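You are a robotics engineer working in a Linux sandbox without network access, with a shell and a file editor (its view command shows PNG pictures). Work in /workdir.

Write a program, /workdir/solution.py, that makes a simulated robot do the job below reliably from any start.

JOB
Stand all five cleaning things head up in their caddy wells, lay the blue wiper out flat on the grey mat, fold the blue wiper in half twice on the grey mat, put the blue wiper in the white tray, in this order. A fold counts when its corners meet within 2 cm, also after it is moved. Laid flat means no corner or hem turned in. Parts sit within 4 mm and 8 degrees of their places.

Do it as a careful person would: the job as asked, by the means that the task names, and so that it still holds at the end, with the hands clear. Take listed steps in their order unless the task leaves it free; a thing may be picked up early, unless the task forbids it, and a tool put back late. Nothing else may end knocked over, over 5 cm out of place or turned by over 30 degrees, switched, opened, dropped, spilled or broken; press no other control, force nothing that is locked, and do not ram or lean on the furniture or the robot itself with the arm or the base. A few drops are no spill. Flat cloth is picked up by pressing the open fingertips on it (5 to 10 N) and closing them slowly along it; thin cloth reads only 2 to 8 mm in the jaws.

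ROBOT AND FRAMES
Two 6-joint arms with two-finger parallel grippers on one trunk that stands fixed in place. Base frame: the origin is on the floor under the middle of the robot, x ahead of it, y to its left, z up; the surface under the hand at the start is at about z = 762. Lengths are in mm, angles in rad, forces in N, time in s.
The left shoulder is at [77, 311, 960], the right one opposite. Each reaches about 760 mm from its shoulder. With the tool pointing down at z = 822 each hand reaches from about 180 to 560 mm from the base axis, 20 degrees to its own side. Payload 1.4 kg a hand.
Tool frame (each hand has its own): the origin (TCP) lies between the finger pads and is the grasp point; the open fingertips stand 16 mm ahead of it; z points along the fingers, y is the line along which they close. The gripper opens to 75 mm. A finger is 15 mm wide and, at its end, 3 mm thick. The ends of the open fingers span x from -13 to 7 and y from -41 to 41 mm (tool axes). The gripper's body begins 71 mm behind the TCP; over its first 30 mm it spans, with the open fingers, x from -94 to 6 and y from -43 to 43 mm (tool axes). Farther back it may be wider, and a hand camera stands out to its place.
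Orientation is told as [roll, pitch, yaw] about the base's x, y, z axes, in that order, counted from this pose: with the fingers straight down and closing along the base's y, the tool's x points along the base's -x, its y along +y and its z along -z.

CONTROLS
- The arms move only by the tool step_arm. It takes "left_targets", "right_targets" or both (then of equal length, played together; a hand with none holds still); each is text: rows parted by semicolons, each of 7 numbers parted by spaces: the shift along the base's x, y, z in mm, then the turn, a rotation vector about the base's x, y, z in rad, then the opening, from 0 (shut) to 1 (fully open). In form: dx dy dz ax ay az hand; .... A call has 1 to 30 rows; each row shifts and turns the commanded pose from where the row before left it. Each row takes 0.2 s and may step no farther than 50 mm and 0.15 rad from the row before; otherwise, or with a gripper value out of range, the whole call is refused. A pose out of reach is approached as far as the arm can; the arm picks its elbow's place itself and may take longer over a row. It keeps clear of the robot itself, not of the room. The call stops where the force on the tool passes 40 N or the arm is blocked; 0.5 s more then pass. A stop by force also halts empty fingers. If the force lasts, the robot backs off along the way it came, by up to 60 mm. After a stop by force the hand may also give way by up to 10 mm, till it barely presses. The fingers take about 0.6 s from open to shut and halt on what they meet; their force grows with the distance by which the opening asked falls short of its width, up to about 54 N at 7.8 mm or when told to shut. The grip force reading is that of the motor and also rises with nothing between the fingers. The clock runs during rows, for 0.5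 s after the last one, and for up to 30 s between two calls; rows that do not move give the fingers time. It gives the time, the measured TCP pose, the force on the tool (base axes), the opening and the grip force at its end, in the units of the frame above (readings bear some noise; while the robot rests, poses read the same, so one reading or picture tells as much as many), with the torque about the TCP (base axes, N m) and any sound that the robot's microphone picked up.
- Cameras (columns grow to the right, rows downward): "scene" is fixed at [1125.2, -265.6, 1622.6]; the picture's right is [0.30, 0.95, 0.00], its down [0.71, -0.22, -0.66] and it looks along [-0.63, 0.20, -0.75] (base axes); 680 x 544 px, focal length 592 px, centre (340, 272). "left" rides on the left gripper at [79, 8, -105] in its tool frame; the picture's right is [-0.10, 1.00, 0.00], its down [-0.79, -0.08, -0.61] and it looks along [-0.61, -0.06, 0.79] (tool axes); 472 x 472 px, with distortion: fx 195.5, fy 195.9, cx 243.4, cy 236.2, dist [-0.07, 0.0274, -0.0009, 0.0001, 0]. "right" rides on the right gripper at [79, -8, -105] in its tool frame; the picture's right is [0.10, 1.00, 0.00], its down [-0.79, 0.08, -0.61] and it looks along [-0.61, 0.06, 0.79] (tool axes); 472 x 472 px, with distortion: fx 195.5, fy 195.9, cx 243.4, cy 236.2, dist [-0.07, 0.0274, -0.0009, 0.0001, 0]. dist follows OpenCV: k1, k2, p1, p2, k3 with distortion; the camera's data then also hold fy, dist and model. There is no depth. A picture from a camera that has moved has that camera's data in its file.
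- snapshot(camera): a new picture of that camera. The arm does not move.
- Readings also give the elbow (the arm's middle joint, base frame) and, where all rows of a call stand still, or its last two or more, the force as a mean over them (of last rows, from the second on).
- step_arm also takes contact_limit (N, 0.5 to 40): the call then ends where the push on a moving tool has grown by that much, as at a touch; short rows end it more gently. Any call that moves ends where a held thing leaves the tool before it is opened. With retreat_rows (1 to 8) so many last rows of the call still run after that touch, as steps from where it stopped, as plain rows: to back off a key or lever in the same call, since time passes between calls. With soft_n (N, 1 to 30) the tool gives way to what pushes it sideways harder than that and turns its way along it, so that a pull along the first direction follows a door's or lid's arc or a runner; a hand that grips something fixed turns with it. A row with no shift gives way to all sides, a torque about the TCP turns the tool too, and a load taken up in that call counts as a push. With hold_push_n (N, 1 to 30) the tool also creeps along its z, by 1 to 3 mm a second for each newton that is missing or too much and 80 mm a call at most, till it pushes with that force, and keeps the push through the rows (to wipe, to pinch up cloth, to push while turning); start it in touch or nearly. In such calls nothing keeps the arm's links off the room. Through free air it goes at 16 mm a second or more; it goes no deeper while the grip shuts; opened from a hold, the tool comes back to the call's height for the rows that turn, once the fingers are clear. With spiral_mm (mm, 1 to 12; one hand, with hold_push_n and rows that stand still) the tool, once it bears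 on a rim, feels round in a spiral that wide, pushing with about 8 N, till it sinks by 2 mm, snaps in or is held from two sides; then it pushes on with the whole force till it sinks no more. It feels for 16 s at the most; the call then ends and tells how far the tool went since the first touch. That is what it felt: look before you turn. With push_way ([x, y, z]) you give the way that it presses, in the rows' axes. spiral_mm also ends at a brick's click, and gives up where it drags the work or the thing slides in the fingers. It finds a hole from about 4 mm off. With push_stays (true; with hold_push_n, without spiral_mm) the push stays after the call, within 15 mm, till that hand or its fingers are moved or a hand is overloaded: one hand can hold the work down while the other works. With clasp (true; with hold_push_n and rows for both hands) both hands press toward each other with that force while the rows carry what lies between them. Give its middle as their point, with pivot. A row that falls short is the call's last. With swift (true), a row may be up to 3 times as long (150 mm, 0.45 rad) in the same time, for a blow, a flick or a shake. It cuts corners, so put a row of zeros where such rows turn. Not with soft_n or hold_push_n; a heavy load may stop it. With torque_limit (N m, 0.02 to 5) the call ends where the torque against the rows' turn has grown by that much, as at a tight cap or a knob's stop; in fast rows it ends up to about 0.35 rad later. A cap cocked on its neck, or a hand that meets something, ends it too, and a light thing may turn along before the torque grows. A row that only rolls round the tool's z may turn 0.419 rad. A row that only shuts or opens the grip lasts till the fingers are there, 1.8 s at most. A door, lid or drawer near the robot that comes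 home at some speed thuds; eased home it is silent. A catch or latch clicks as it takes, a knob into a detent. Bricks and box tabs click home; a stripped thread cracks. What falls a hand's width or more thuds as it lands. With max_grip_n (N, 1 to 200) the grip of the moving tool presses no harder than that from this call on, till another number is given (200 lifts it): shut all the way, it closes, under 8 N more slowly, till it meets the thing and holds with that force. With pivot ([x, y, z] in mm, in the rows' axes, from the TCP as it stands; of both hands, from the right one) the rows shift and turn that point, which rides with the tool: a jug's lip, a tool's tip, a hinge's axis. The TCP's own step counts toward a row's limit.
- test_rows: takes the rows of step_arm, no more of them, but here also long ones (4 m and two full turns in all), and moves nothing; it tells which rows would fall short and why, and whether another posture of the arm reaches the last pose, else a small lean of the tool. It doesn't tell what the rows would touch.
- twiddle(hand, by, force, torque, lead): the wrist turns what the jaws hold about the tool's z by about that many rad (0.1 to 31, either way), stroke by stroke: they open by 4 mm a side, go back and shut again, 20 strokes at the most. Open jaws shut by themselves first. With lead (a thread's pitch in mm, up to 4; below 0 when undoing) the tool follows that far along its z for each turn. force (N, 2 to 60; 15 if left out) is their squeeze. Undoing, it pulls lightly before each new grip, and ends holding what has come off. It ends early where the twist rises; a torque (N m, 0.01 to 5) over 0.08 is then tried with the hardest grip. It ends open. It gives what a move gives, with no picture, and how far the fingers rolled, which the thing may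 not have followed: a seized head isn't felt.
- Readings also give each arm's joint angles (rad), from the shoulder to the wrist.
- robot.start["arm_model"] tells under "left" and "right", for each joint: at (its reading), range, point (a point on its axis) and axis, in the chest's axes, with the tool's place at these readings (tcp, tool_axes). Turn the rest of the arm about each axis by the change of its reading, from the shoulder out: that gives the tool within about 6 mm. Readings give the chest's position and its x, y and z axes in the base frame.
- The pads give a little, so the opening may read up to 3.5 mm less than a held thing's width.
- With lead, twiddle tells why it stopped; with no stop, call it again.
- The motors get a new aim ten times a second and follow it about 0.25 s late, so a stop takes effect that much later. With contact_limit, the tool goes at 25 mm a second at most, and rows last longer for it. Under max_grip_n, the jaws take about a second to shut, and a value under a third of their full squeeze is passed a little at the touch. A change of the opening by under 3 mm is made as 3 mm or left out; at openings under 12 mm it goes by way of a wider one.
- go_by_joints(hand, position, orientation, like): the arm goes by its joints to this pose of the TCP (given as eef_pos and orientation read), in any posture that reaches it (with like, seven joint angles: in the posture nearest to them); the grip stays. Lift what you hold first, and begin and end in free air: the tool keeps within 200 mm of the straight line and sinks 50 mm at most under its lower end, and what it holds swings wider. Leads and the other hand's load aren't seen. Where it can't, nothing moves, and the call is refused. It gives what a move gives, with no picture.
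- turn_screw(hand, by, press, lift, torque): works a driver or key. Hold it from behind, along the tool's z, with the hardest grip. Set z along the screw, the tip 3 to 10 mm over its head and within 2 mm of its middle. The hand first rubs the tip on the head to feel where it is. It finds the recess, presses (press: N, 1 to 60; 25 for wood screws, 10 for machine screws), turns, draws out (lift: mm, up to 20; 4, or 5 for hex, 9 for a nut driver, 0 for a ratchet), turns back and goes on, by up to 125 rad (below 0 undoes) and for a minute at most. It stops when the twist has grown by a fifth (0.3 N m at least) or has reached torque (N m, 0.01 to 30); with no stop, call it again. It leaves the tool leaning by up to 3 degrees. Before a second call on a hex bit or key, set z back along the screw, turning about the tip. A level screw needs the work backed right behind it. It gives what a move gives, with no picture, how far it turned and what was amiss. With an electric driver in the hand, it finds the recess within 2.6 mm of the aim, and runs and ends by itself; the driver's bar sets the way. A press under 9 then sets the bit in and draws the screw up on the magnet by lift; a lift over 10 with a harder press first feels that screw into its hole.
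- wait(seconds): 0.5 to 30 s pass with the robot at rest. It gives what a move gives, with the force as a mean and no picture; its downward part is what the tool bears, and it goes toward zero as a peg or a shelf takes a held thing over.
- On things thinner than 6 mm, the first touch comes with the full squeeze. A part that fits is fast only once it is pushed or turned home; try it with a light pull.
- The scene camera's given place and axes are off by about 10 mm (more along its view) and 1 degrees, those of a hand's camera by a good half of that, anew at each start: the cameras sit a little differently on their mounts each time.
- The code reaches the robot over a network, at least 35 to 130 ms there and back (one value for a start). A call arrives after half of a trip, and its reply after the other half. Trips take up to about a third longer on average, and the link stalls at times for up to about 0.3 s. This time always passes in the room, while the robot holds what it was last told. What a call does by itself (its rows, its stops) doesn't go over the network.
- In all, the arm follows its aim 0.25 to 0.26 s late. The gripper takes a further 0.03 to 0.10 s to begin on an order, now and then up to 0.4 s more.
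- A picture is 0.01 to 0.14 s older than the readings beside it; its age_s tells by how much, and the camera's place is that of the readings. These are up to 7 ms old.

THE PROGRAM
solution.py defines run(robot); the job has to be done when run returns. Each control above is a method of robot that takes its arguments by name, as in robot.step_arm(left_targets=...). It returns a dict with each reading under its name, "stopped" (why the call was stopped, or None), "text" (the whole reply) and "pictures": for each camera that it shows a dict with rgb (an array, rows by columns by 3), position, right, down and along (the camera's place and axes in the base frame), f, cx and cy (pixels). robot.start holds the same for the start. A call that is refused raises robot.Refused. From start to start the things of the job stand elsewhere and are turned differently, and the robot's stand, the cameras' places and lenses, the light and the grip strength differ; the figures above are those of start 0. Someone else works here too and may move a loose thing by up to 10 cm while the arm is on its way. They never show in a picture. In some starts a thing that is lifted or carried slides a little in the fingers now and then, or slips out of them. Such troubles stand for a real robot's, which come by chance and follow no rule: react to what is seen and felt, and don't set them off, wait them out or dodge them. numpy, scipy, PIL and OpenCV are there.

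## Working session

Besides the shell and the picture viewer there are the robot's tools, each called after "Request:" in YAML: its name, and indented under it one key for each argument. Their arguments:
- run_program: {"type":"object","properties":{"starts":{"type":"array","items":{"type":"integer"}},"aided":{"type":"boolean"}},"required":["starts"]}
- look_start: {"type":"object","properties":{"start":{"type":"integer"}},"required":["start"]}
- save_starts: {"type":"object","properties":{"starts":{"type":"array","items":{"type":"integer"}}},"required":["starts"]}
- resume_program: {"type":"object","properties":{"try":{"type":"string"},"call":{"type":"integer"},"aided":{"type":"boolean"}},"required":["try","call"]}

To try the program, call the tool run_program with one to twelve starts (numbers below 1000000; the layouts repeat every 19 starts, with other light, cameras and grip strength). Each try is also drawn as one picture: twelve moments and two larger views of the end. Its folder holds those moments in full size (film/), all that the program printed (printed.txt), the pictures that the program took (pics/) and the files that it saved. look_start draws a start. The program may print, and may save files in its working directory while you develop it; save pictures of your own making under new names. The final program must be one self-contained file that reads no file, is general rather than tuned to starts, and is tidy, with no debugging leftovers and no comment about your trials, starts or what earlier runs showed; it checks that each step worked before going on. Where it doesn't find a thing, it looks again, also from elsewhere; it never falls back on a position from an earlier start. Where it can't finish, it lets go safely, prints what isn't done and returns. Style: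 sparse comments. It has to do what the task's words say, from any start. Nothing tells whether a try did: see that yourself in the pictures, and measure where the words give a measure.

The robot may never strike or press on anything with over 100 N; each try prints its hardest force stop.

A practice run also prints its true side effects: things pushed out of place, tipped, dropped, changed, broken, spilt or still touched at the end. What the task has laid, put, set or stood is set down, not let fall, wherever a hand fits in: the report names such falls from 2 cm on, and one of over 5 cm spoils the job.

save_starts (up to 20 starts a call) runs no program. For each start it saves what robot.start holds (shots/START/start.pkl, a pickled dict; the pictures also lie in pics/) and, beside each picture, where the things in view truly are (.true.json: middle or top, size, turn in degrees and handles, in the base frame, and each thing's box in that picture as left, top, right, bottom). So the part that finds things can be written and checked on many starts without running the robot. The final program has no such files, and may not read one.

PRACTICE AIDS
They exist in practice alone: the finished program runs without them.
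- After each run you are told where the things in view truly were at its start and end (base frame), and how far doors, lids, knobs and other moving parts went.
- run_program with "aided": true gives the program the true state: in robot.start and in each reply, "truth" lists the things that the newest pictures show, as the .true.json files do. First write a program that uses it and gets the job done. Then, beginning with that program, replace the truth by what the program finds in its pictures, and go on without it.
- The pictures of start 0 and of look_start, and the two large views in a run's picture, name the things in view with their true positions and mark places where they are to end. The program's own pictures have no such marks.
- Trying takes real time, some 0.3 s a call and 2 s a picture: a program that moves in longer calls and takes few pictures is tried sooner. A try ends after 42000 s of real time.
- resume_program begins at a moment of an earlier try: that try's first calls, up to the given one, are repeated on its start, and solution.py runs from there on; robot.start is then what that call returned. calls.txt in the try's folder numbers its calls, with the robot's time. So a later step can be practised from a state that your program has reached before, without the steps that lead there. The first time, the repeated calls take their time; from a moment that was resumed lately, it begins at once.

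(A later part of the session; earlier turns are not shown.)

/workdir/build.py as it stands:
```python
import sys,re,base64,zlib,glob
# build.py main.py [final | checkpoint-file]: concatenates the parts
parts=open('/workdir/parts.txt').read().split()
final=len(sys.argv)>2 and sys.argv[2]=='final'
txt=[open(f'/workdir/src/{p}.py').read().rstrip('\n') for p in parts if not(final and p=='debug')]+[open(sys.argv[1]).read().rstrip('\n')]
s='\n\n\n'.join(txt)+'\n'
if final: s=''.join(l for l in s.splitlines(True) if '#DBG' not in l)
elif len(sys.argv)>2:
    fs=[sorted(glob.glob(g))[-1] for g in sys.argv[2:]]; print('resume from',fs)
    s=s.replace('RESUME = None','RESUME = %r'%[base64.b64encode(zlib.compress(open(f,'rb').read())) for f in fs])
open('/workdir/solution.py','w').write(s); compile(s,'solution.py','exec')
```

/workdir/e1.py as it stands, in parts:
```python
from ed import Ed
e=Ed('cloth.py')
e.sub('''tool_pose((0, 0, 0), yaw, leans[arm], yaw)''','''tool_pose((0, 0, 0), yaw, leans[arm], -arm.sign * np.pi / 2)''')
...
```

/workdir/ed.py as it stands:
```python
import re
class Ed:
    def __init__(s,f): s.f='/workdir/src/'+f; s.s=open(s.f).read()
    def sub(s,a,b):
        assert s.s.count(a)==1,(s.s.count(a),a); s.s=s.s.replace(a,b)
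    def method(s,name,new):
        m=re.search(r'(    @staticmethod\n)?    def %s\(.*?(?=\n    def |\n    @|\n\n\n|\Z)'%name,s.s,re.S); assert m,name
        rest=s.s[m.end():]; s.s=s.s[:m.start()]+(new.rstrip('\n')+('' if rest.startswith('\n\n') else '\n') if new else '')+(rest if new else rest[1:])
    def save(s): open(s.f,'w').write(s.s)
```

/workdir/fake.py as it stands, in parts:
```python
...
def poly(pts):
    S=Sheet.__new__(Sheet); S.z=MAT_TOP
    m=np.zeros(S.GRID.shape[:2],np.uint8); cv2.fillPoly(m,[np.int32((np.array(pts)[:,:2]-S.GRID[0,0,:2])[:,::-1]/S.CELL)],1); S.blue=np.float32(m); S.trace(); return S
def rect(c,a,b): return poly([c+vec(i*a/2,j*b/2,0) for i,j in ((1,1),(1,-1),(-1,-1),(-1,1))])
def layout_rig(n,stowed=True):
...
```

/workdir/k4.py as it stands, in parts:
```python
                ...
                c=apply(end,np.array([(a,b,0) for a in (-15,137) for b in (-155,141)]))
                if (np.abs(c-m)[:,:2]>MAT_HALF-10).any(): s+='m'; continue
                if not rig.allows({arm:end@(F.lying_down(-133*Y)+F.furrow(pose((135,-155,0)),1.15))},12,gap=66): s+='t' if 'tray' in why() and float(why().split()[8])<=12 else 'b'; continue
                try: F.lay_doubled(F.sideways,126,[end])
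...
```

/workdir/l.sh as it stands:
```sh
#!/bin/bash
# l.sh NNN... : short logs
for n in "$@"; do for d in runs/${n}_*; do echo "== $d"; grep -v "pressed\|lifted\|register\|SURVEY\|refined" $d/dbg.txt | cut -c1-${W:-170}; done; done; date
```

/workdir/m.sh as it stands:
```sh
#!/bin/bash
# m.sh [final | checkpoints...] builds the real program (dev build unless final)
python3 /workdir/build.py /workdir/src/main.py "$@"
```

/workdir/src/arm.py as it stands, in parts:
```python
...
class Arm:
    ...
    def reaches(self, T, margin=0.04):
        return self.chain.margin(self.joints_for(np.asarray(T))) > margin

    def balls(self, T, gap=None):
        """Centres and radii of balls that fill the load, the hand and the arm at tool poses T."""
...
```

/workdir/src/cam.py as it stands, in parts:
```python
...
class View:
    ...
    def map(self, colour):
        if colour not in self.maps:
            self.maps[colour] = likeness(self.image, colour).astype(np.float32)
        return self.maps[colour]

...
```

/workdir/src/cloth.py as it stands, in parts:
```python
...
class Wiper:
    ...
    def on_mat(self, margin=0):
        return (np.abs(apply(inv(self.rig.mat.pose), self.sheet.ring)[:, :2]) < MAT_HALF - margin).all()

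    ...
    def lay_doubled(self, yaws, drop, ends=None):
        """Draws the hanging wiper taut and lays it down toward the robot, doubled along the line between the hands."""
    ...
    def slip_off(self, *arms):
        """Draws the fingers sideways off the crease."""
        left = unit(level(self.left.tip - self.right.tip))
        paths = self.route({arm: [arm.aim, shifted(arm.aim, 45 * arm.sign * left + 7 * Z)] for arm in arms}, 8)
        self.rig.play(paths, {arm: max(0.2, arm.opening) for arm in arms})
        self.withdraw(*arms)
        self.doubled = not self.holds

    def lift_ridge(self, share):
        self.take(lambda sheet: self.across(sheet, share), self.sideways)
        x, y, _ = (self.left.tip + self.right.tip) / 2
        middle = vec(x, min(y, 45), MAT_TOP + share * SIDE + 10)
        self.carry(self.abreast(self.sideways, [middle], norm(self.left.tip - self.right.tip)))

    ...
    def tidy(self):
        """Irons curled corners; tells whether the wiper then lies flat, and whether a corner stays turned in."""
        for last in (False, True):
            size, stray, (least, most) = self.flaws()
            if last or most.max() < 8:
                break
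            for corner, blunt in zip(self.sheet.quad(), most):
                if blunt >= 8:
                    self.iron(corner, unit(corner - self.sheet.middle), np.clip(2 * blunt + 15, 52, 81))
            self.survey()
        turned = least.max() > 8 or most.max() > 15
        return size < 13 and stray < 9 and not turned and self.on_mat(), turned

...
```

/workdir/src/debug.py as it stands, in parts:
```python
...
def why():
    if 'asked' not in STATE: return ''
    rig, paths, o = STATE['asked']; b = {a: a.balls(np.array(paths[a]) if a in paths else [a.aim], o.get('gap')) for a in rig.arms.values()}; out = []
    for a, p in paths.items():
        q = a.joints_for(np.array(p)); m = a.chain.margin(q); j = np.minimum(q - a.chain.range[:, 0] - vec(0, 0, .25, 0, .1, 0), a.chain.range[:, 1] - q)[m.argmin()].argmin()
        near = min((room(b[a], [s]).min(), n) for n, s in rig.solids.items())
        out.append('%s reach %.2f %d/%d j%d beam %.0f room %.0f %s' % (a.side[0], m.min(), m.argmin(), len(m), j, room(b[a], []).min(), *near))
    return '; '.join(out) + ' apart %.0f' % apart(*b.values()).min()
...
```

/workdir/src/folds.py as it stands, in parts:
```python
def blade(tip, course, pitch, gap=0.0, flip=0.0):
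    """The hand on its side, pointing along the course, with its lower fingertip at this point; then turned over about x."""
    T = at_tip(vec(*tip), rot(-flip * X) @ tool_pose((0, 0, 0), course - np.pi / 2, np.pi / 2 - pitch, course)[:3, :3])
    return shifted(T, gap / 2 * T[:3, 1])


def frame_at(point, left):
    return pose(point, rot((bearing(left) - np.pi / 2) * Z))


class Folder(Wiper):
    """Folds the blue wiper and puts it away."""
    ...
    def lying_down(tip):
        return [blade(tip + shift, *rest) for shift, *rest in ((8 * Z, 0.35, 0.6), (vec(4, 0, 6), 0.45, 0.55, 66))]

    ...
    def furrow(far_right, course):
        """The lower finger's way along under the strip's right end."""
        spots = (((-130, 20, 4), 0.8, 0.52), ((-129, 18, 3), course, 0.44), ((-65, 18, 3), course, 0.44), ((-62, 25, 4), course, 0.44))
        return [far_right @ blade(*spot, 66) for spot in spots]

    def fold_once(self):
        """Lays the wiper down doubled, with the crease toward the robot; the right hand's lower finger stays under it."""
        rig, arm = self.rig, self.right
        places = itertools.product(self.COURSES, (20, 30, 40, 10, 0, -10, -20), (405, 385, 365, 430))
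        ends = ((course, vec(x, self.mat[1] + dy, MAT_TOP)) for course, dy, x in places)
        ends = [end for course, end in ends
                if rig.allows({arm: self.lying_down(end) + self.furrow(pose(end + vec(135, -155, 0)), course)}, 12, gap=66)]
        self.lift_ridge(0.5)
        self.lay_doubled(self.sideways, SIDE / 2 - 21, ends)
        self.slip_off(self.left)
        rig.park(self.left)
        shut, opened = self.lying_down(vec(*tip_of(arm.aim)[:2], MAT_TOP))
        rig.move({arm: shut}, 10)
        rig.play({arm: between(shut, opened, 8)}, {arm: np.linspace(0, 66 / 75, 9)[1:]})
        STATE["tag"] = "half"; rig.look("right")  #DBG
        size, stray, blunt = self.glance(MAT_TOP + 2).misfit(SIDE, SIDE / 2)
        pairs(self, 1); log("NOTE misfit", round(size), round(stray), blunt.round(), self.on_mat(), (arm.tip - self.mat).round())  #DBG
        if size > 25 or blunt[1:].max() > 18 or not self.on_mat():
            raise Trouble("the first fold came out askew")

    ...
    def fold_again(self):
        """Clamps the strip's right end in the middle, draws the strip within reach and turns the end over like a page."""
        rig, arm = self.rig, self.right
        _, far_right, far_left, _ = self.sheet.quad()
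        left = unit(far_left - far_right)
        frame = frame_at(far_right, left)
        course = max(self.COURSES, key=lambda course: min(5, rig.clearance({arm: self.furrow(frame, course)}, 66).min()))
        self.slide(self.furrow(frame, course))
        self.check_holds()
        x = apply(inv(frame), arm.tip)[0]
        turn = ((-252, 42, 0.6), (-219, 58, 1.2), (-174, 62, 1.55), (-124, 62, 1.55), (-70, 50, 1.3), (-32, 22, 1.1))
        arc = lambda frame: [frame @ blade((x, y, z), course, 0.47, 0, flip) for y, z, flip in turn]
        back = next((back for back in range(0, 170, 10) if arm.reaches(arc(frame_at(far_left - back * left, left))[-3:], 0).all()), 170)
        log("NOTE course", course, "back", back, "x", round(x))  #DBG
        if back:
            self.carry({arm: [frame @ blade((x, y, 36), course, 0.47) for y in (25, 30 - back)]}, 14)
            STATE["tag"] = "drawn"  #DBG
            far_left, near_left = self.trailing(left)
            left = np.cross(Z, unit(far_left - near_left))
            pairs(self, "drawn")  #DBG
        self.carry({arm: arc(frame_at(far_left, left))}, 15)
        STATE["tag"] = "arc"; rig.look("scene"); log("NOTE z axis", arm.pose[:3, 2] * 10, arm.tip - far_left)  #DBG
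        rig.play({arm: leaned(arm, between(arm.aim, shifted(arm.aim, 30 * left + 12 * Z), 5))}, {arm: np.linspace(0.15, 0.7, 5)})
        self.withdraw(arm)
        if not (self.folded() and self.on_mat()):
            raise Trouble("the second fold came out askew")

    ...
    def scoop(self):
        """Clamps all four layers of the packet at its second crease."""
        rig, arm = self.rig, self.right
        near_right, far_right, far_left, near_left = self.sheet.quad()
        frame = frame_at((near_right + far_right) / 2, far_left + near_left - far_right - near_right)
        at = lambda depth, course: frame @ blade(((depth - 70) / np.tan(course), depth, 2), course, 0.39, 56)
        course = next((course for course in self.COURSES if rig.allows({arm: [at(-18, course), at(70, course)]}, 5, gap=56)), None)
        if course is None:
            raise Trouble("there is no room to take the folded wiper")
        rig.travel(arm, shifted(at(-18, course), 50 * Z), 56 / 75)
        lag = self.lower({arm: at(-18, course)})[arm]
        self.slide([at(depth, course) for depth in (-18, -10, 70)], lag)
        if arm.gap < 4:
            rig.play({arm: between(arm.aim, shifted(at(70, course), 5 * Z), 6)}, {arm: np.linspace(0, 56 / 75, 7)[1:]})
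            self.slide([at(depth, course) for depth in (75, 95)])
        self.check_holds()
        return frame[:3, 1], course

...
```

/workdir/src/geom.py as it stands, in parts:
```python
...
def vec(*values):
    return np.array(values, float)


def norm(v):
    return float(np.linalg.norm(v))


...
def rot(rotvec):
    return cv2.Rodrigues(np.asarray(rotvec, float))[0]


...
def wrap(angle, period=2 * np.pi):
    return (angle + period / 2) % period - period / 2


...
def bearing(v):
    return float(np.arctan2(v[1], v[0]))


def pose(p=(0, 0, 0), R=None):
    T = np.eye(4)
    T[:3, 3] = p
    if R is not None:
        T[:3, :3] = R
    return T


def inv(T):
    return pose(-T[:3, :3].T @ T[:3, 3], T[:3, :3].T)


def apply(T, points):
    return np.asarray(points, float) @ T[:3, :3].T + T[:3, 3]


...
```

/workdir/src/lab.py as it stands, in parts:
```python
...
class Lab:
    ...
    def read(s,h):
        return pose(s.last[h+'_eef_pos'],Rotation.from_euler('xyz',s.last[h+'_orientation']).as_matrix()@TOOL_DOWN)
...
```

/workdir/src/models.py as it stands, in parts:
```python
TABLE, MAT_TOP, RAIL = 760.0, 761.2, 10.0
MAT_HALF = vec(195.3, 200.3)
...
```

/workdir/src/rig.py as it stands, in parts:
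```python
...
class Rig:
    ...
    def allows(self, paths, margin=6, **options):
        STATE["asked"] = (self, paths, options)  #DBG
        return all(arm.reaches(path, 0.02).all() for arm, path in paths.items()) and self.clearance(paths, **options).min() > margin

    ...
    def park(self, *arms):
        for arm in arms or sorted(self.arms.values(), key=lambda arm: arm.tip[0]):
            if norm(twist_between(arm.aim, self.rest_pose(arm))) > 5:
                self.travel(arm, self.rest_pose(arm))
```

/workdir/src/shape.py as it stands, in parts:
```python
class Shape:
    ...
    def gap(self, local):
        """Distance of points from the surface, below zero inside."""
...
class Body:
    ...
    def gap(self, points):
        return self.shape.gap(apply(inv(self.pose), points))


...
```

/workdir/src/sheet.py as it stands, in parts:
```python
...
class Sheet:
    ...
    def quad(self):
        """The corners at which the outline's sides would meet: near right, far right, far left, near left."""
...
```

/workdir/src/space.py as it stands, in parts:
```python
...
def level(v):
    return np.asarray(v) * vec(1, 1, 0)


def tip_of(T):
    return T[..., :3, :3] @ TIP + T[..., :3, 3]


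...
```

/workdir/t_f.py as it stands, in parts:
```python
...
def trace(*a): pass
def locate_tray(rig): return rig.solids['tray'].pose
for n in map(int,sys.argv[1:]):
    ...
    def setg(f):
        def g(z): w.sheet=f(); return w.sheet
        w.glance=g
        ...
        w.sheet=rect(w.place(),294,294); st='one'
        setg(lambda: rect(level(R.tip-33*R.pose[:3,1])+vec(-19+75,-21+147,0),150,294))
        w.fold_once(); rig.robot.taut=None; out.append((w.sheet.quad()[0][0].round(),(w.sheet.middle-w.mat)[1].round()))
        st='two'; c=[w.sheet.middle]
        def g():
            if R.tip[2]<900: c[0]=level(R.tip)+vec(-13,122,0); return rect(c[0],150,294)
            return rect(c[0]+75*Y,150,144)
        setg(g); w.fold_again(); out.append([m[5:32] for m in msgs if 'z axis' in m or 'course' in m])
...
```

```bash
cd /workdir && sed -i 's/pose((135,-155,0)),1.15))},12,/pose((140,-163,0)),1.15))},4,/; s/<=12/<=4/; s/MAT_HALF-10/MAT_HALF-8/' k4.py; (python3 k4.py 0 1 2 3 4 5 6 7 8 > /tmp/a.txt 2>&1 & python3 k4.py 9 10 11 12 13 14 15 16 17 18 > /tmp/b.txt 2>&1; wait); cat /tmp/a.txt /tmp/b.txt; python3 - <<'E'
exec(open('/workdir/fake.py').read())
for n in range(19):
    r=layout_rig(n); t=r.solids['tray'].pose; print(n,(t[:2,3]-r.mat.pose[:2,3]).round(),round(wrap(4*bearing(t[:3,0]))/4,2),end=' | ')
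E
```

```text
 0 455  -50 mtttt mtttt mtttt | mtttm mtttm mtttm | ttttm ttttm ttttm
 1 455 -100 mttt0 mttt0 mtttt | mtt0m mtttm mtttm | ttllm ttttm ttttm
 2 405  -50 mtttt mtttt mtttt | mtttm mtttm mmmmm | ttttm ttttm mmmmm
 3 405   50 mtttt mtttt mtttt | mtt3m mtttm mmmmm | tttlm ttttm mmmmm
 4 505   50 m2345 mtttt mtttt | mmmmm mtt5m mtttm | mmmmm tttlm ttttm
 5 505    0 mttt2 mtttt mtttt | mmmmm mtt1m mtttm | mmmmm tttlm ttttm
 6 405    0 mtttt mtttt mtttt | mtttm mtttm mmmmm | ttttm ttttm mmmmm
 7 405  100 mtttt mtttt mtttt | mtttm mtttm mmmmm | ttttm ttttm mmmmm
 8 455   50 mttt5 mttt6 mtttt | mt23m mtt5m mtttm | ttllm tttlm ttt7m
 9 455  100 mttt7 mttt9 mtttt | mttlm mtttm mtttm | tttlm tttlm ttttm
10 455    0 mttt2 mtttt mtttt | mtttm mtttm mtttm | ttttm ttttm ttttm
11 405    0 mttt2 mttt3 mtttt | mt00m mtt1m mmmmm | ttllm tttlm mmmmm
12 405   50 mtttt mtttt mtttt | mtttm mtttm mmmmm | ttttm ttttm mmmmm
13 505    0 m0012 m0123 mtt45 | mmmmm mt01m mtttm | mmmmm ttllm ttbbm
14 405   50 mtttt mtttt mtttt | mtttm mtttm mmmmm | ttttm ttttm mmmmm
15 455   50 m2345 mtttt mtttt | mtttm mtttm mtttm | ttllm ttttm ttttm
16 505 -100 mttt0 mtttt mtttt | mmmmm mtt0m mtttm | mmmmm tttlm ttttm
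17 405  -50 mtttt mtttt mtttt | mtttm mtttm mmmmm | ttttm ttttm mmmmm
18 455 -100 mtttt mtttt mtttt | mtttm mtttm mtttm | ttttm ttttm ttttm
0 [ 145. -325.] 0.0 | 1 [ 180. -325.] 0.12 | 2 [ 166. -330.] -0.09 | 3 [ 223. -327.] 0.03 | 4 [ 163. -316.] 0.07 | 5 [ 145. -325.] 0.0 | 6 [ 159. -329.] 0.09 | 7 [ 213. -309.] 0.23 | 8 [ 176. -338.] 0.02 | 9 [ 156. -338.] 0.02 | 10 [ 158. -331.] 0.05 | 11 [ 224. -331.] 0.09 | 12 [ 177. -319.] 0.14 | 13 [ 193. -326.] -0.12 | 14 [ 166. -332.] 0.02 | 15 [ 214. -311.] 0.03 | 16 [ 145. -325.] 0.0 | 17 [ 183. -318.] 0.14 | 18 [ 163. -321.] -0.09 | 
```

```bash
cd /workdir && python3 - <<'E'
exec(open('/workdir/fake.py').read())
def trace(*a): pass
rig=layout_rig(0); F=Folder(rig); arm=rig.right; rig.park()
end=pose(vec(365,F.mat[1]+5,MAT_TOP),rot(.3*Z))
P=end@(F.lying_down(-133*Y)+F.furrow(pose((140,-163,0)),1.15))
c,r=arm.balls(P,66); g=rig.solids['tray'].gap(c)-r
for k in range(len(P)): j=g[k].argmin(); print(tip_of(P[k]).round(),g[k,j].round(1),c[k,j].round(),r[j],j,len(r))
print(rig.solids['tray'].pose)
E
sed -n 1,60p src/shape.py
```

```text
[ 404. -172.  769.] 76.3 [ 427. -258.  849.] 13.5 75 112
[ 421. -159.  795.] 63.3 [ 414. -278.  794.] 13.5 70 112
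[ 424. -164.  794.] 18.3 [ 459. -279.  790.] 13.5 70 112
[ 420. -166.  794.] -9.9 [ 492. -261.  783.] 13.5 70 112
[ 481. -147.  794.] 9.0 [ 553. -243.  783.] 13.5 70 112
[ 482. -140.  795.] 12.5 [ 553. -253.  813.] 18.0 80 112
[[   0.    1.    0.  600.]
 [  -1.    0.    0. -375.]
 [   0.    0.    1.  760.]
 [   0.    0.    0.    1.]]
class Shape:
    """A stack of round or oblong sections along z: (foot, top, half size at foot, at top, colour)."""

    def __init__(self, sections, step=3.0, beside=None, hollow=None):
        self.sections, self.step, self.beside, self.hollow = sections, step, beside, hollow
        self.round = np.isscalar(sections[0][2])
        self.length = max(section[1] for section in sections)
        self.radius = max(norm(np.atleast_1d(half)) for section in sections for half in section[2:4])
        self.edges = []
        for foot, top, low, high, colour in sections:
            if colour:
                self.add_solid(self.ring(low, foot), self.ring(high, top), colour)

    def ring(self, half, z):
        if self.round:
            angles = np.arange(40) * np.pi / 20
            return np.c_[half * np.cos(angles), half * np.sin(angles), np.full(40, z)]
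        return np.c_[np.array([[1, -1], [1, 1], [-1, 1], [-1, -1]]) * half, np.full(4, z)]

    def add_edge(self, a, b, faces, colour):
        count = max(1, round(norm(b - a) / self.step))
        for f in (np.arange(count) + 0.5) / count:
            self.edges.append((a + f * (b - a), unit(b - a), *faces, min(1.0, norm(b - a) / self.step), colour))
        self.table = None

    def add_solid(self, low, high, colour):
        sides = unit(np.cross(np.roll(low, -1, 0) - low, high - low))
        for k, side in enumerate(sides):
            after = (k + 1) % len(low)
            self.add_edge(low[k], low[after], (side, -Z, side - Z), colour)
            self.add_edge(high[k], high[after], (side, Z, side + Z), colour)
            self.add_edge(low[k], high[k], (side, sides[k - 1], side + sides[k - 1]), colour)

    def add_rim(self, ring, colour, hole=False):
        """The border of a level face: an edge from whichever side above it is seen."""
        for a, b in zip(ring, np.roll(ring, -1, 0)):
            self.add_edge(a, b, (Z, -Z, np.cross(b - a, -Z if hole else Z)), colour)

    def gap(self, local):
        """Distance of points from the surface, below zero inside."""
        gaps = []
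        for foot, top, low, high, _ in self.sections:
            f = np.clip((local[..., 2] - foot) / (top - foot), 0, 1)
            if self.round:
                across = [np.hypot(local[..., 0], local[..., 1]) - (low + f * (high - low))]
            else:
                across = [np.abs(local[..., k]) - (low[k] + f * (high[k] - low[k])) for k in (0, 1)]
            parts = np.array(across + [np.maximum(foot - local[..., 2], local[..., 2] - top)])
            gaps.append(np.sqrt((np.maximum(parts, 0) ** 2).sum(0)) + np.minimum(parts.max(0), 0))
        return np.maximum(np.min(gaps, 0), -self.hollow.gap(local) if self.hollow else -np.inf)

    def outline(self, eye):
        """Points of the outline seen from eye, with tangent, outward direction, weight and colour."""
        if self.table is None:
            self.table = [np.array(column) for column in zip(*self.edges)]
        point, tangent, first, second, out, weight, colour = self.table
        toward = unit(eye - point)
        keep = ((first * toward).sum(1) > 0) != ((second * toward).sum(1) > 0)
        return point[keep], tangent[keep], unit(out[keep]), weight[keep], colour[keep]
```

```bash
cd /workdir && cat > k5.py <<'E'
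exec(open('fake.py').read())
def trace(*a): pass
def log(*a): pass
turn = ((-252, 42, 0.6), (-219, 58, 1.2), (-174, 62, 1.55), (-124, 62, 1.55), (-70, 50, 1.3), (-32, 22, 1.1))
for n in map(int,sys.argv[1:]):
    rig=layout_rig(n); F=Folder(rig); m=F.mat; arm=rig.right; rig.park(); F.tighten=lambda s:262; rig.look=lambda c:None
    def carry(g,*a): F.drag=round(norm(level(tip_of(g[arm][0])-tip_of(g[arm][-1])))-126)
    F.carry=carry
    for t in (0,.1,.2,.3):
      for x in (345,365,395,425):
        o=[]
        for course in (1.15,1.4):
            for dy in range(-40,50,10):
                end=pose(vec(x,m[1]+dy,MAT_TOP),rot(t*Z))
                c=apply(end,np.array([(a,b,0) for a in (-15,137) for b in (-155,141)]))
                if (np.abs(c-m)[:,:2]>MAT_HALF-8).any(): continue
                if not rig.allows({arm:end@(F.lying_down(-133*Y)+F.furrow(pose((140,-163,0)),course))},4,gap=66): continue
                try: F.lay_doubled(F.sideways,126,[end])
                except Trouble: o.append((course,dy,why()[:21])); break
                back=next(b for b in range(0,400,10) if arm.reaches(end@[blade((73,141+y-b,z),course,.47,0,f) for y,z,f in turn[-3:]],0).all())
                o.append((course,dy,'drag',F.drag,'back',back)); break
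        if o: print(n,t,x,o)
E
(python3 k5.py 7 12 > /tmp/a.txt 2>&1 & python3 k5.py 9 > /tmp/b.txt 2>&1; wait); cat /tmp/a.txt /tmp/b.txt
```

```text
7 0 345 [(1.15, -30, 'r reach -0.03 7/11 j5'), (1.4, 30, 'r reach -0.16 7/11 j5')]
7 0 365 [(1.15, 40, 'r reach -0.14 7/11 j5'), (1.4, 30, 'r reach -0.12 7/11 j5')]
7 0 395 [(1.4, 40, 'r reach -0.08 7/11 j5')]
7 0.1 345 [(1.15, 30, 'r reach -0.02 7/11 j5'), (1.4, 20, 'r reach 0.00 7/11 j5 ')]
7 0.1 365 [(1.15, 30, 'drag', 110, 'back', 150), (1.4, 20, 'drag', 110, 'back', 220)]
7 0.1 395 [(1.4, 30, 'drag', 110, 'back', 260)]
7 0.1 425 [(1.4, 30, 'drag', 110, 'back', 320)]
7 0.2 345 [(1.15, 20, 'drag', 110, 'back', 130), (1.4, 0, 'drag', 110, 'back', 180)]
7 0.2 365 [(1.15, 20, 'drag', 110, 'back', 140), (1.4, 10, 'drag', 110, 'back', 220)]
7 0.2 395 [(1.4, 20, 'drag', 110, 'back', 290)]
7 0.3 345 [(1.15, 0, 'r reach 0.21 0/11 j2 '), (1.4, -10, 'r reach 0.30 0/11 j2 ')]
7 0.3 365 [(1.15, 10, 'r reach 0.25 0/11 j2 '), (1.4, 0, 'r reach 0.33 7/11 j5 ')]
12 0 345 [(1.15, 40, 'r reach -0.08 7/11 j5'), (1.4, 30, 'r reach -0.05 7/11 j5')]
12 0 365 [(1.4, 30, 'r reach -0.01 7/11 j5')]
12 0 395 [(1.4, 40, 'drag', 110, 'back', 210)]
12 0 425 [(1.4, 40, 'r reach 0.06 7/11 j5 ')]
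12 0.1 345 [(1.15, 30, 'drag', 110, 'back', 80), (1.4, 20, 'drag', 110, 'back', 140)]
12 0.1 365 [(1.4, 20, 'drag', 110, 'back', 160)]
12 0.1 395 [(1.4, 30, 'drag', 110, 'back', 210)]
12 0.2 345 [(1.15, 20, 'drag', 110, 'back', 70), (1.4, 10, 'drag', 110, 'back', 130)]
12 0.2 365 [(1.4, 10, 'drag', 110, 'back', 150)]
12 0.3 345 [(1.4, 0, 'r reach 0.30 0/11 j2 ')]
9 0 345 [(1.15, -30, 'r reach -0.03 7/11 j5'), (1.4, 20, 'r reach -0.14 7/11 j5')]
9 0 365 [(1.15, 30, 'r reach -0.12 7/11 j5'), (1.4, 20, 'r reach -0.10 7/11 j5')]
9 0 395 [(1.15, 40, 'r reach -0.08 7/11 j5'), (1.4, 20, 'r reach -0.05 7/11 j5')]
9 0 425 [(1.15, 40, 'r reach -0.04 7/11 j5'), (1.4, 20, 'r reach 0.00 7/11 j5 ')]
9 0.1 345 [(1.15, 20, 'r reach 0.00 7/11 j5 '), (1.4, 10, 'drag', 110, 'back', 180)]
9 0.1 365 [(1.15, 20, 'drag', 110, 'back', 140), (1.4, 10, 'drag', 110, 'back', 200)]
9 0.1 395 [(1.15, 20, 'drag', 110, 'back', 170), (1.4, 10, 'drag', 110, 'back', 240)]
9 0.1 425 [(1.15, 30, 'drag', 110, 'back', 210), (1.4, 10, 'drag', 110, 'back', 290)]
9 0.2 345 [(1.15, 10, 'drag', 110, 'back', 110), (1.4, -10, 'drag', 110, 'back', 170)]
9 0.2 365 [(1.15, 10, 'drag', 110, 'back', 130), (1.4, 0, 'drag', 110, 'back', 210)]
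9 0.2 395 [(1.15, 20, 'drag', 110, 'back', 170), (1.4, 0, 'drag', 110, 'back', 260)]
9 0.3 345 [(1.15, -10, 'r reach 0.29 0/11 j2 '), (1.4, -10, 'r reach 0.29 0/11 j2 ')]
9 0.3 365 [(1.15, 10, 'r reach 0.25 0/11 j2 '), (1.4, -10, 'r reach 0.35 7/11 j5 ')]
```

```bash
cd /workdir && cat > /tmp/e.py <<'E'
from ed import Ed
e=Ed('folds.py')
a=e.s.index('        places = itertools'); b=e.s.index('        self.lift_ridge(0.5)')
e.s=e.s[:a]+'''        corners = np.array([(x, y, 0) for x in (-15, 137) for y in (-155, 141)])
        places = itertools.product(self.COURSES[:3], (0.1, 0.2, 0), (20, 30, 10, 0, -15), (375, 350, 400))
        ends = ((course, pose((x, self.mat[1] + dy, MAT_TOP), rot(turn * Z))) for course, turn, dy, x in places)
        ends = [end for course, end in ends if self.on_mat(apply(end, corners), 10)
                and rig.allows({arm: end @ (self.lying_down(-133 * Y) + self.furrow(pose((140, -163, 0)), course))}, 4, gap=66)]
'''+e.s[b:]
e.sub('''        self.slip_off(self.left)
''','''        frame = frame_at(vec(*tip_of(arm.aim)[:2], MAT_TOP), self.left.tip - arm.tip)
        self.slip_off(self.left)
''')
e.sub('''self.lying_down(vec(*tip_of(arm.aim)[:2], MAT_TOP))''','''frame @ self.lying_down(0 * Y)''')
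e.sub('''(arm.tip - self.mat).round())  #DBG''','''(arm.tip - self.mat * Y).round(), round(bearing(frame[:3, 0]), 2))  #DBG''')
e.sub('far_left - back * left, left))[-3:], 0)','far_left - (back + 40) * left, left))[-3:], 0)')
e.sub('''course, 0.39, 56)''','''course, 0.39, 66)''')
e.s=e.s.replace('5, gap=56','3, gap=66').replace('56 / 75','66 / 75')
e.save()
e=Ed('cloth.py')
e.method('on_mat','''    def on_mat(self, points=None, margin=0):
        return (np.abs(apply(inv(self.rig.mat.pose), self.sheet.ring if points is None else points)[:, :2]) < MAT_HALF - margin).all()
''')
e.sub('return size < 13 and','return size < 18 and')
e.save()
t=open('t_f.py').read()
t=t.replace("def locate_tray","""def rr(c,a,b,t): return poly([c+rot(t*Z)@vec(i*a/2,j*b/2,0) for i,j in ((1,1),(1,-1),(-1,-1),(-1,1))])
def locate_tray""")
t=t.replace("setg(lambda: rect(level(R.tip-33*R.pose[:3,1])+vec(-19+75,-21+147,0),150,294))","tn=lambda: bearing(R.pose[:3,2])-.45; setg(lambda: rr(level(R.tip-33*R.pose[:3,1])+rot(tn()*Z)@vec(-19+75,-21+147,0),150,294,tn()))")
t=t.replace("out.append((w.sheet.quad()[0][0].round(),","T=tn(); Q=rot(T*Z); out.append((round(T,2),w.sheet.quad()[0][0].round(),")
t=t.replace("c[0]=level(R.tip)+vec(-13,122,0); return rect(c[0],150,294)","c[0]=level(R.tip)+Q@vec(-13,122,0); return rr(c[0],150,294,T)").replace("rect(c[0]+75*Y,150,144)","rr(c[0]+75*Q@Y,150,144,T)")
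open('t_f.py','w').write(t)
E
PYTHONPATH=. python3 /tmp/e.py; cat > tf.sh <<'E'
./m.sh >/dev/null; (python3 t_f.py 0 1 2 3 4 5 6 7 8 > /tmp/a.txt 2>&1 & python3 t_f.py 9 10 11 12 13 14 15 16 17 18 > /tmp/b.txt 2>&1; wait); cat /tmp/a.txt /tmp/b.txt | sed 's/np.float64//g'
E
bash tf.sh
```

```text
0 ok [455. -50.] [(0.2, (364.0), (27.0)), ['course 1.15 back 0 x -62', 'z axis [ 3.63  0.38 -9.31] ']] ['.] 1 -38 1.15 0.95'] [2, 'two'] 3
1 ok [ 455. -100.] [(0.1, (350.0), (21.0)), ['course 1.15 back 0 x -62', 'z axis [ 3.66  0.   -9.31] ']] ['8] -3 -46 1.15 0.7'] [9, 'tray'] 3
2 ok [405. -50.] [(0.1, (350.0), (31.0)), ['course 1.15 back 0 x -62', 'z axis [ 3.65  0.01 -9.31] ']] ['78] 4 -45 1.15 1.1'] [0, 'two'] 3
3 ok [405.  50.] [(0.1, (348.0), (21.0)), ['course 1.15 back 30 x -62', 'z axis [ 4.22  0.72 -9.04] ']] ['8] 0 -40 1.15 1.05'] [10, 'tray'] 3
4 ok [505.  50.] [(0.1, (374.0), (21.0)), ['course 1.15 back 50 x -62', 'z axis [ 4.26  0.68 -9.02] ']] ['8] -2 -44 1.15 0.9'] [8, 'tray'] 3
5 ok [505.   0.] [(0.1, (374.0), (21.0)), ['course 1.15 back 0 x -62', 'z axis [ 3.96  0.38 -9.17] ']] ['.] 1 -38 1.15 0.95'] [8, 'tray'] 2
6 ok [405.   0.] [(0.1, (374.0), (31.0)), ['course 1.15 back 10 x -62', 'z axis [ 3.96  0.34 -9.18] ']] ['] -2 -44 1.15 1.05'] [3, 'two'] 2
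7 ok [405. 100.] [(0.2, (390.0), (27.0)), ['course 1.15 back 110 x -62', 'z axis [ 3.94  0.74 -9.16] ']] ['8] -8 -52 1.15 1.0'] [2, 'two'] 2
8 ok [455.  50.] [(0.1, (374.0), (21.0)), ['course 1.15 back 50 x -62', 'z axis [ 4.26  0.69 -9.02] ']] ['9] 1 -40 1.15 1.05'] [5, 'two'] 2
9 ok [455. 100.] [(0.1, (374.0), (21.0)), ['course 1.15 back 110 x -62', 'z axis [ 3.97  0.33 -9.17] ']] ['9] 1 -40 1.15 1.15'] [1, 'two'] 4
10 ok [455.   0.] [(0.1, (374.0), (31.0)), ['course 1.15 back 10 x -62', 'z axis [ 3.96  0.34 -9.18] ']] ['] -1 -43 1.15 0.95'] [4, 'two'] 4
11 ok [405.   0.] [(0.1, (374.0), (21.0)), ['course 1.15 back 0 x -62', 'z axis [ 3.96  0.38 -9.17] ']] ['6] -2 -44 1.15 0.9'] [2, 'two'] 3
12 ok [405.  50.] [(0.1, (350.0), (31.0)), ['course 1.15 back 50 x -62', 'z axis [ 3.94  0.36 -9.18] ']] ['4] -5 -47 1.15 1.1'] [2, 'two'] 3
13 ok [505.   0.] [(0.1, (374.0), (21.0)), ['course 1.15 back 0 x -62', 'z axis [ 3.96  0.38 -9.17] ']] ['91] 6 -47 1.15 0.9'] [8, 'tray'] 2
14 ok [405.  50.] [(0.1, (350.0), (31.0)), ['course 1.15 back 50 x -62', 'z axis [ 3.94  0.36 -9.18] ']] ['9] 0 -40 1.15 1.15'] [3, 'two'] 2
15 ok [455.  50.] [(0.1, (374.0), (21.0)), ['course 1.15 back 50 x -62', 'z axis [ 4.26  0.69 -9.02] ']] ['1] 0 -42 1.15 0.95'] [8, 'tray'] 2
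16 ok [ 505. -100.] [(0.1, (374.0), (21.0)), ['course 1.15 back 0 x -62', 'z axis [ 3.66  0.03 -9.31] ']] ['.] 1 -38 1.15 0.75'] [7, 'tray'] 2
17 ok [405. -50.] [(0.1, (350.0), (31.0)), ['course 1.15 back 0 x -62', 'z axis [ 3.65  0.   -9.31] ']] ['] -5 -48 1.15 0.85'] [2, 'two'] 2
18 ok [ 455. -100.] [(0.1, (350.0), (21.0)), ['course 1.15 back 0 x -62', 'z axis [ 3.66  0.03 -9.31] ']] ['.7] 4 -44 1.15 0.9'] [8, 'tray'] 2
```

```bash
cd /workdir; ls runs/057_start8/cp* runs/057_start7/cp*; ./m.sh runs/057_start8/cp_0147_flat.pkl runs/057_start7/cp_0134_flat.pkl
```

```text
runs/057_start7/cp_0053_cal.pkl
runs/057_start7/cp_0054_spread.pkl
runs/057_start7/cp_0098_spread.pkl
runs/057_start7/cp_0126_spread.pkl
runs/057_start7/cp_0134_flat.pkl
runs/057_start7/cp_0159_half.pkl
runs/057_start7/cp_0177_quarter.pkl
runs/057_start7/cp_0184_patted.pkl
runs/057_start8/cp_0053_cal.pkl
runs/057_start8/cp_0054_spread.pkl
runs/057_start8/cp_0100_spread.pkl
runs/057_start8/cp_0139_spread.pkl
runs/057_start8/cp_0147_flat.pkl
runs/057_start8/cp_0171_half.pkl
runs/057_start8/cp_0189_quarter.pkl
runs/057_start8/cp_0196_patted.pkl
resume from ['runs/057_start8/cp_0147_flat.pkl', 'runs/057_start7/cp_0134_flat.pkl']
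```

Request:
resume_program:
  try: "057_start8"
  call: 147
  aided: true

```text
start 8: the program ran to its end; ended at 632 s after 231 calls; force stops 0; side effects: none; picture: runs/106_start8/film.png
truly, at the start (base frame, mm): cleaning caddy middle [611.0, 398.0, 778.0], turned -58.0 degrees; alcohol dispenser middle [416.0, 303.0, 806.0], turned -81.0 degrees; swab tube middle [417.0, 563.0, 803.0], turned -175.0 degrees; flux pen middle [265.0, 374.0, 767.0], turned 3.0 degrees; board brush middle [339.0, 380.0, 776.0], turned 4.0 degrees; cleaning gel bottle middle [345.0, 492.0, 804.0], turned 33.0 degrees; blue wiper middle [346.0, -326.0, 778.0], its own corners [[289.0, -260.0, 761.0], [323.0, -385.0, 763.0], [345.0, -394.0, 788.0], [391.0, -211.0, 761.0]], 28% lying open; grey mat top [455.0, 50.0, 762.0], turned -90.0 degrees; wiper tray top [631.0, -288.0, 764.0], turned -89.0 degrees
truly, at the end (base frame, mm): cleaning caddy middle [610.0, 397.0, 778.0], turned -58.0 degrees; alcohol dispenser middle [569.0, 462.0, 812.0], turned -35.0 degrees; swab tube middle [599.0, 418.0, 809.0], turned -174.0 degrees; flux pen middle [618.0, 385.0, 826.0], turned -36.0 degrees; board brush middle [636.0, 358.0, 830.0], turned 122.0 degrees; cleaning gel bottle middle [655.0, 325.0, 810.0], turned -11.0 degrees; blue wiper middle [635.0, -291.0, 767.0], its own corners [[709.0, -225.0, 768.0], [705.0, -224.0, 765.0], [708.0, -225.0, 765.0], [708.0, -221.0, 766.0]], 26% lying open; grey mat top [455.0, 50.0, 762.0], turned -90.0 degrees; wiper tray top [631.0, -288.0, 764.0], turned -89.0 degrees
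The job is done.
```

```bash
cd /workdir && ./l.sh 106 | grep -A50 SEATS; W=380 python3 cv.py 5 330 106_8:300-999/half,under,shut,drawn,arc,survey,gate,down
```

```text
[496 #300] SEATS dis [-1, 0, 6] t0 tub [0, 2, 6] t0 pen [0, 0, 6] t0 bru [-1, 1, 6] t0 bot [-1, 0, 6] t0
[515 #311] NOTE flaws 8 4 [2. 1. 2. 6.] [1. 1. 3. 5.] true [3. 3. 2. 5.]
[537 #327] span 266 [ 2.6 -3.5  0.3] [ 0.9  3.4 -0.1]
[557 #338] PAIRS 1 [2. 4.] xy [2. 4.] rel [[0, 0, 2], [-36, 290, 2], [-32, 288, 2], [0, -2, 3]]
[557 #338] NOTE misfit 4 21 [20.  4.  3.  4.] True [406. -98. 794.] 0.08
[569 #341] NOTE under [-7.3 -5.6  0.1] [-2.2 -1.8  2.2]
[572 #344] NOTE clamp 2.1
[572 #344] NOTE course 1.15 back 50 x -63
[574 #346] PAIRS drawn [3. 4.] xy [2. 4.] rel [[0, 0, 15], [-26, 295, 2], [-23, 293, 2], [-2, 0, 17]]
[586 #349] NOTE z axis [ 4.3  0.7 -9. ] [-59.8 -41.1  20.8]
[594 #353] PAIRS 2 [6. 6. 7. 3. 5. 7.] xy [2. 2. 4. 3. 5. 7.] rel [[0, 0, 8], [-2, -1, 2], [1, -2, 2], [-2, 4, 3]]
[594 #353] NOTE misfit 4 2 [2. 6. 3. 6.] True
[594 #354] tray 0.93 [-0.2 -0.5 -0. ]
[605 #359] NOTE under [ 1.4 -4.1  1.7] [-1.5 -1.7  2.1]
[608 #362] NOTE clamp 2.8
[612 #365] NOTE under [ 3.6 -8.6  1.3] [ 0.6 -2.3  2.2]
[614 #368] NOTE clamp 2.8
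[622 #372] NOTE over rim [-1. 46. 39.] [-96.8  -8. ] [ 77.5 134.6] 9 -17 1.15 1.05
[632 #378] PAIRS 2 [5. 3. 5. 3. 4. 4.] xy [4. 1. 4. 3. 4. 4.] rel [[0, 0, 7], [-4, 1, 4], [-1, 0, 4], [-1, 4, 5]]
[632 #378] NOTE misfit 4 3 [2. 5. 3. 2.] False
[632 #378] NOTE in tray [-77.3 -80.2] [79.4 70.6]
[632 #378] NOTE END 0
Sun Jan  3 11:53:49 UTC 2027
```

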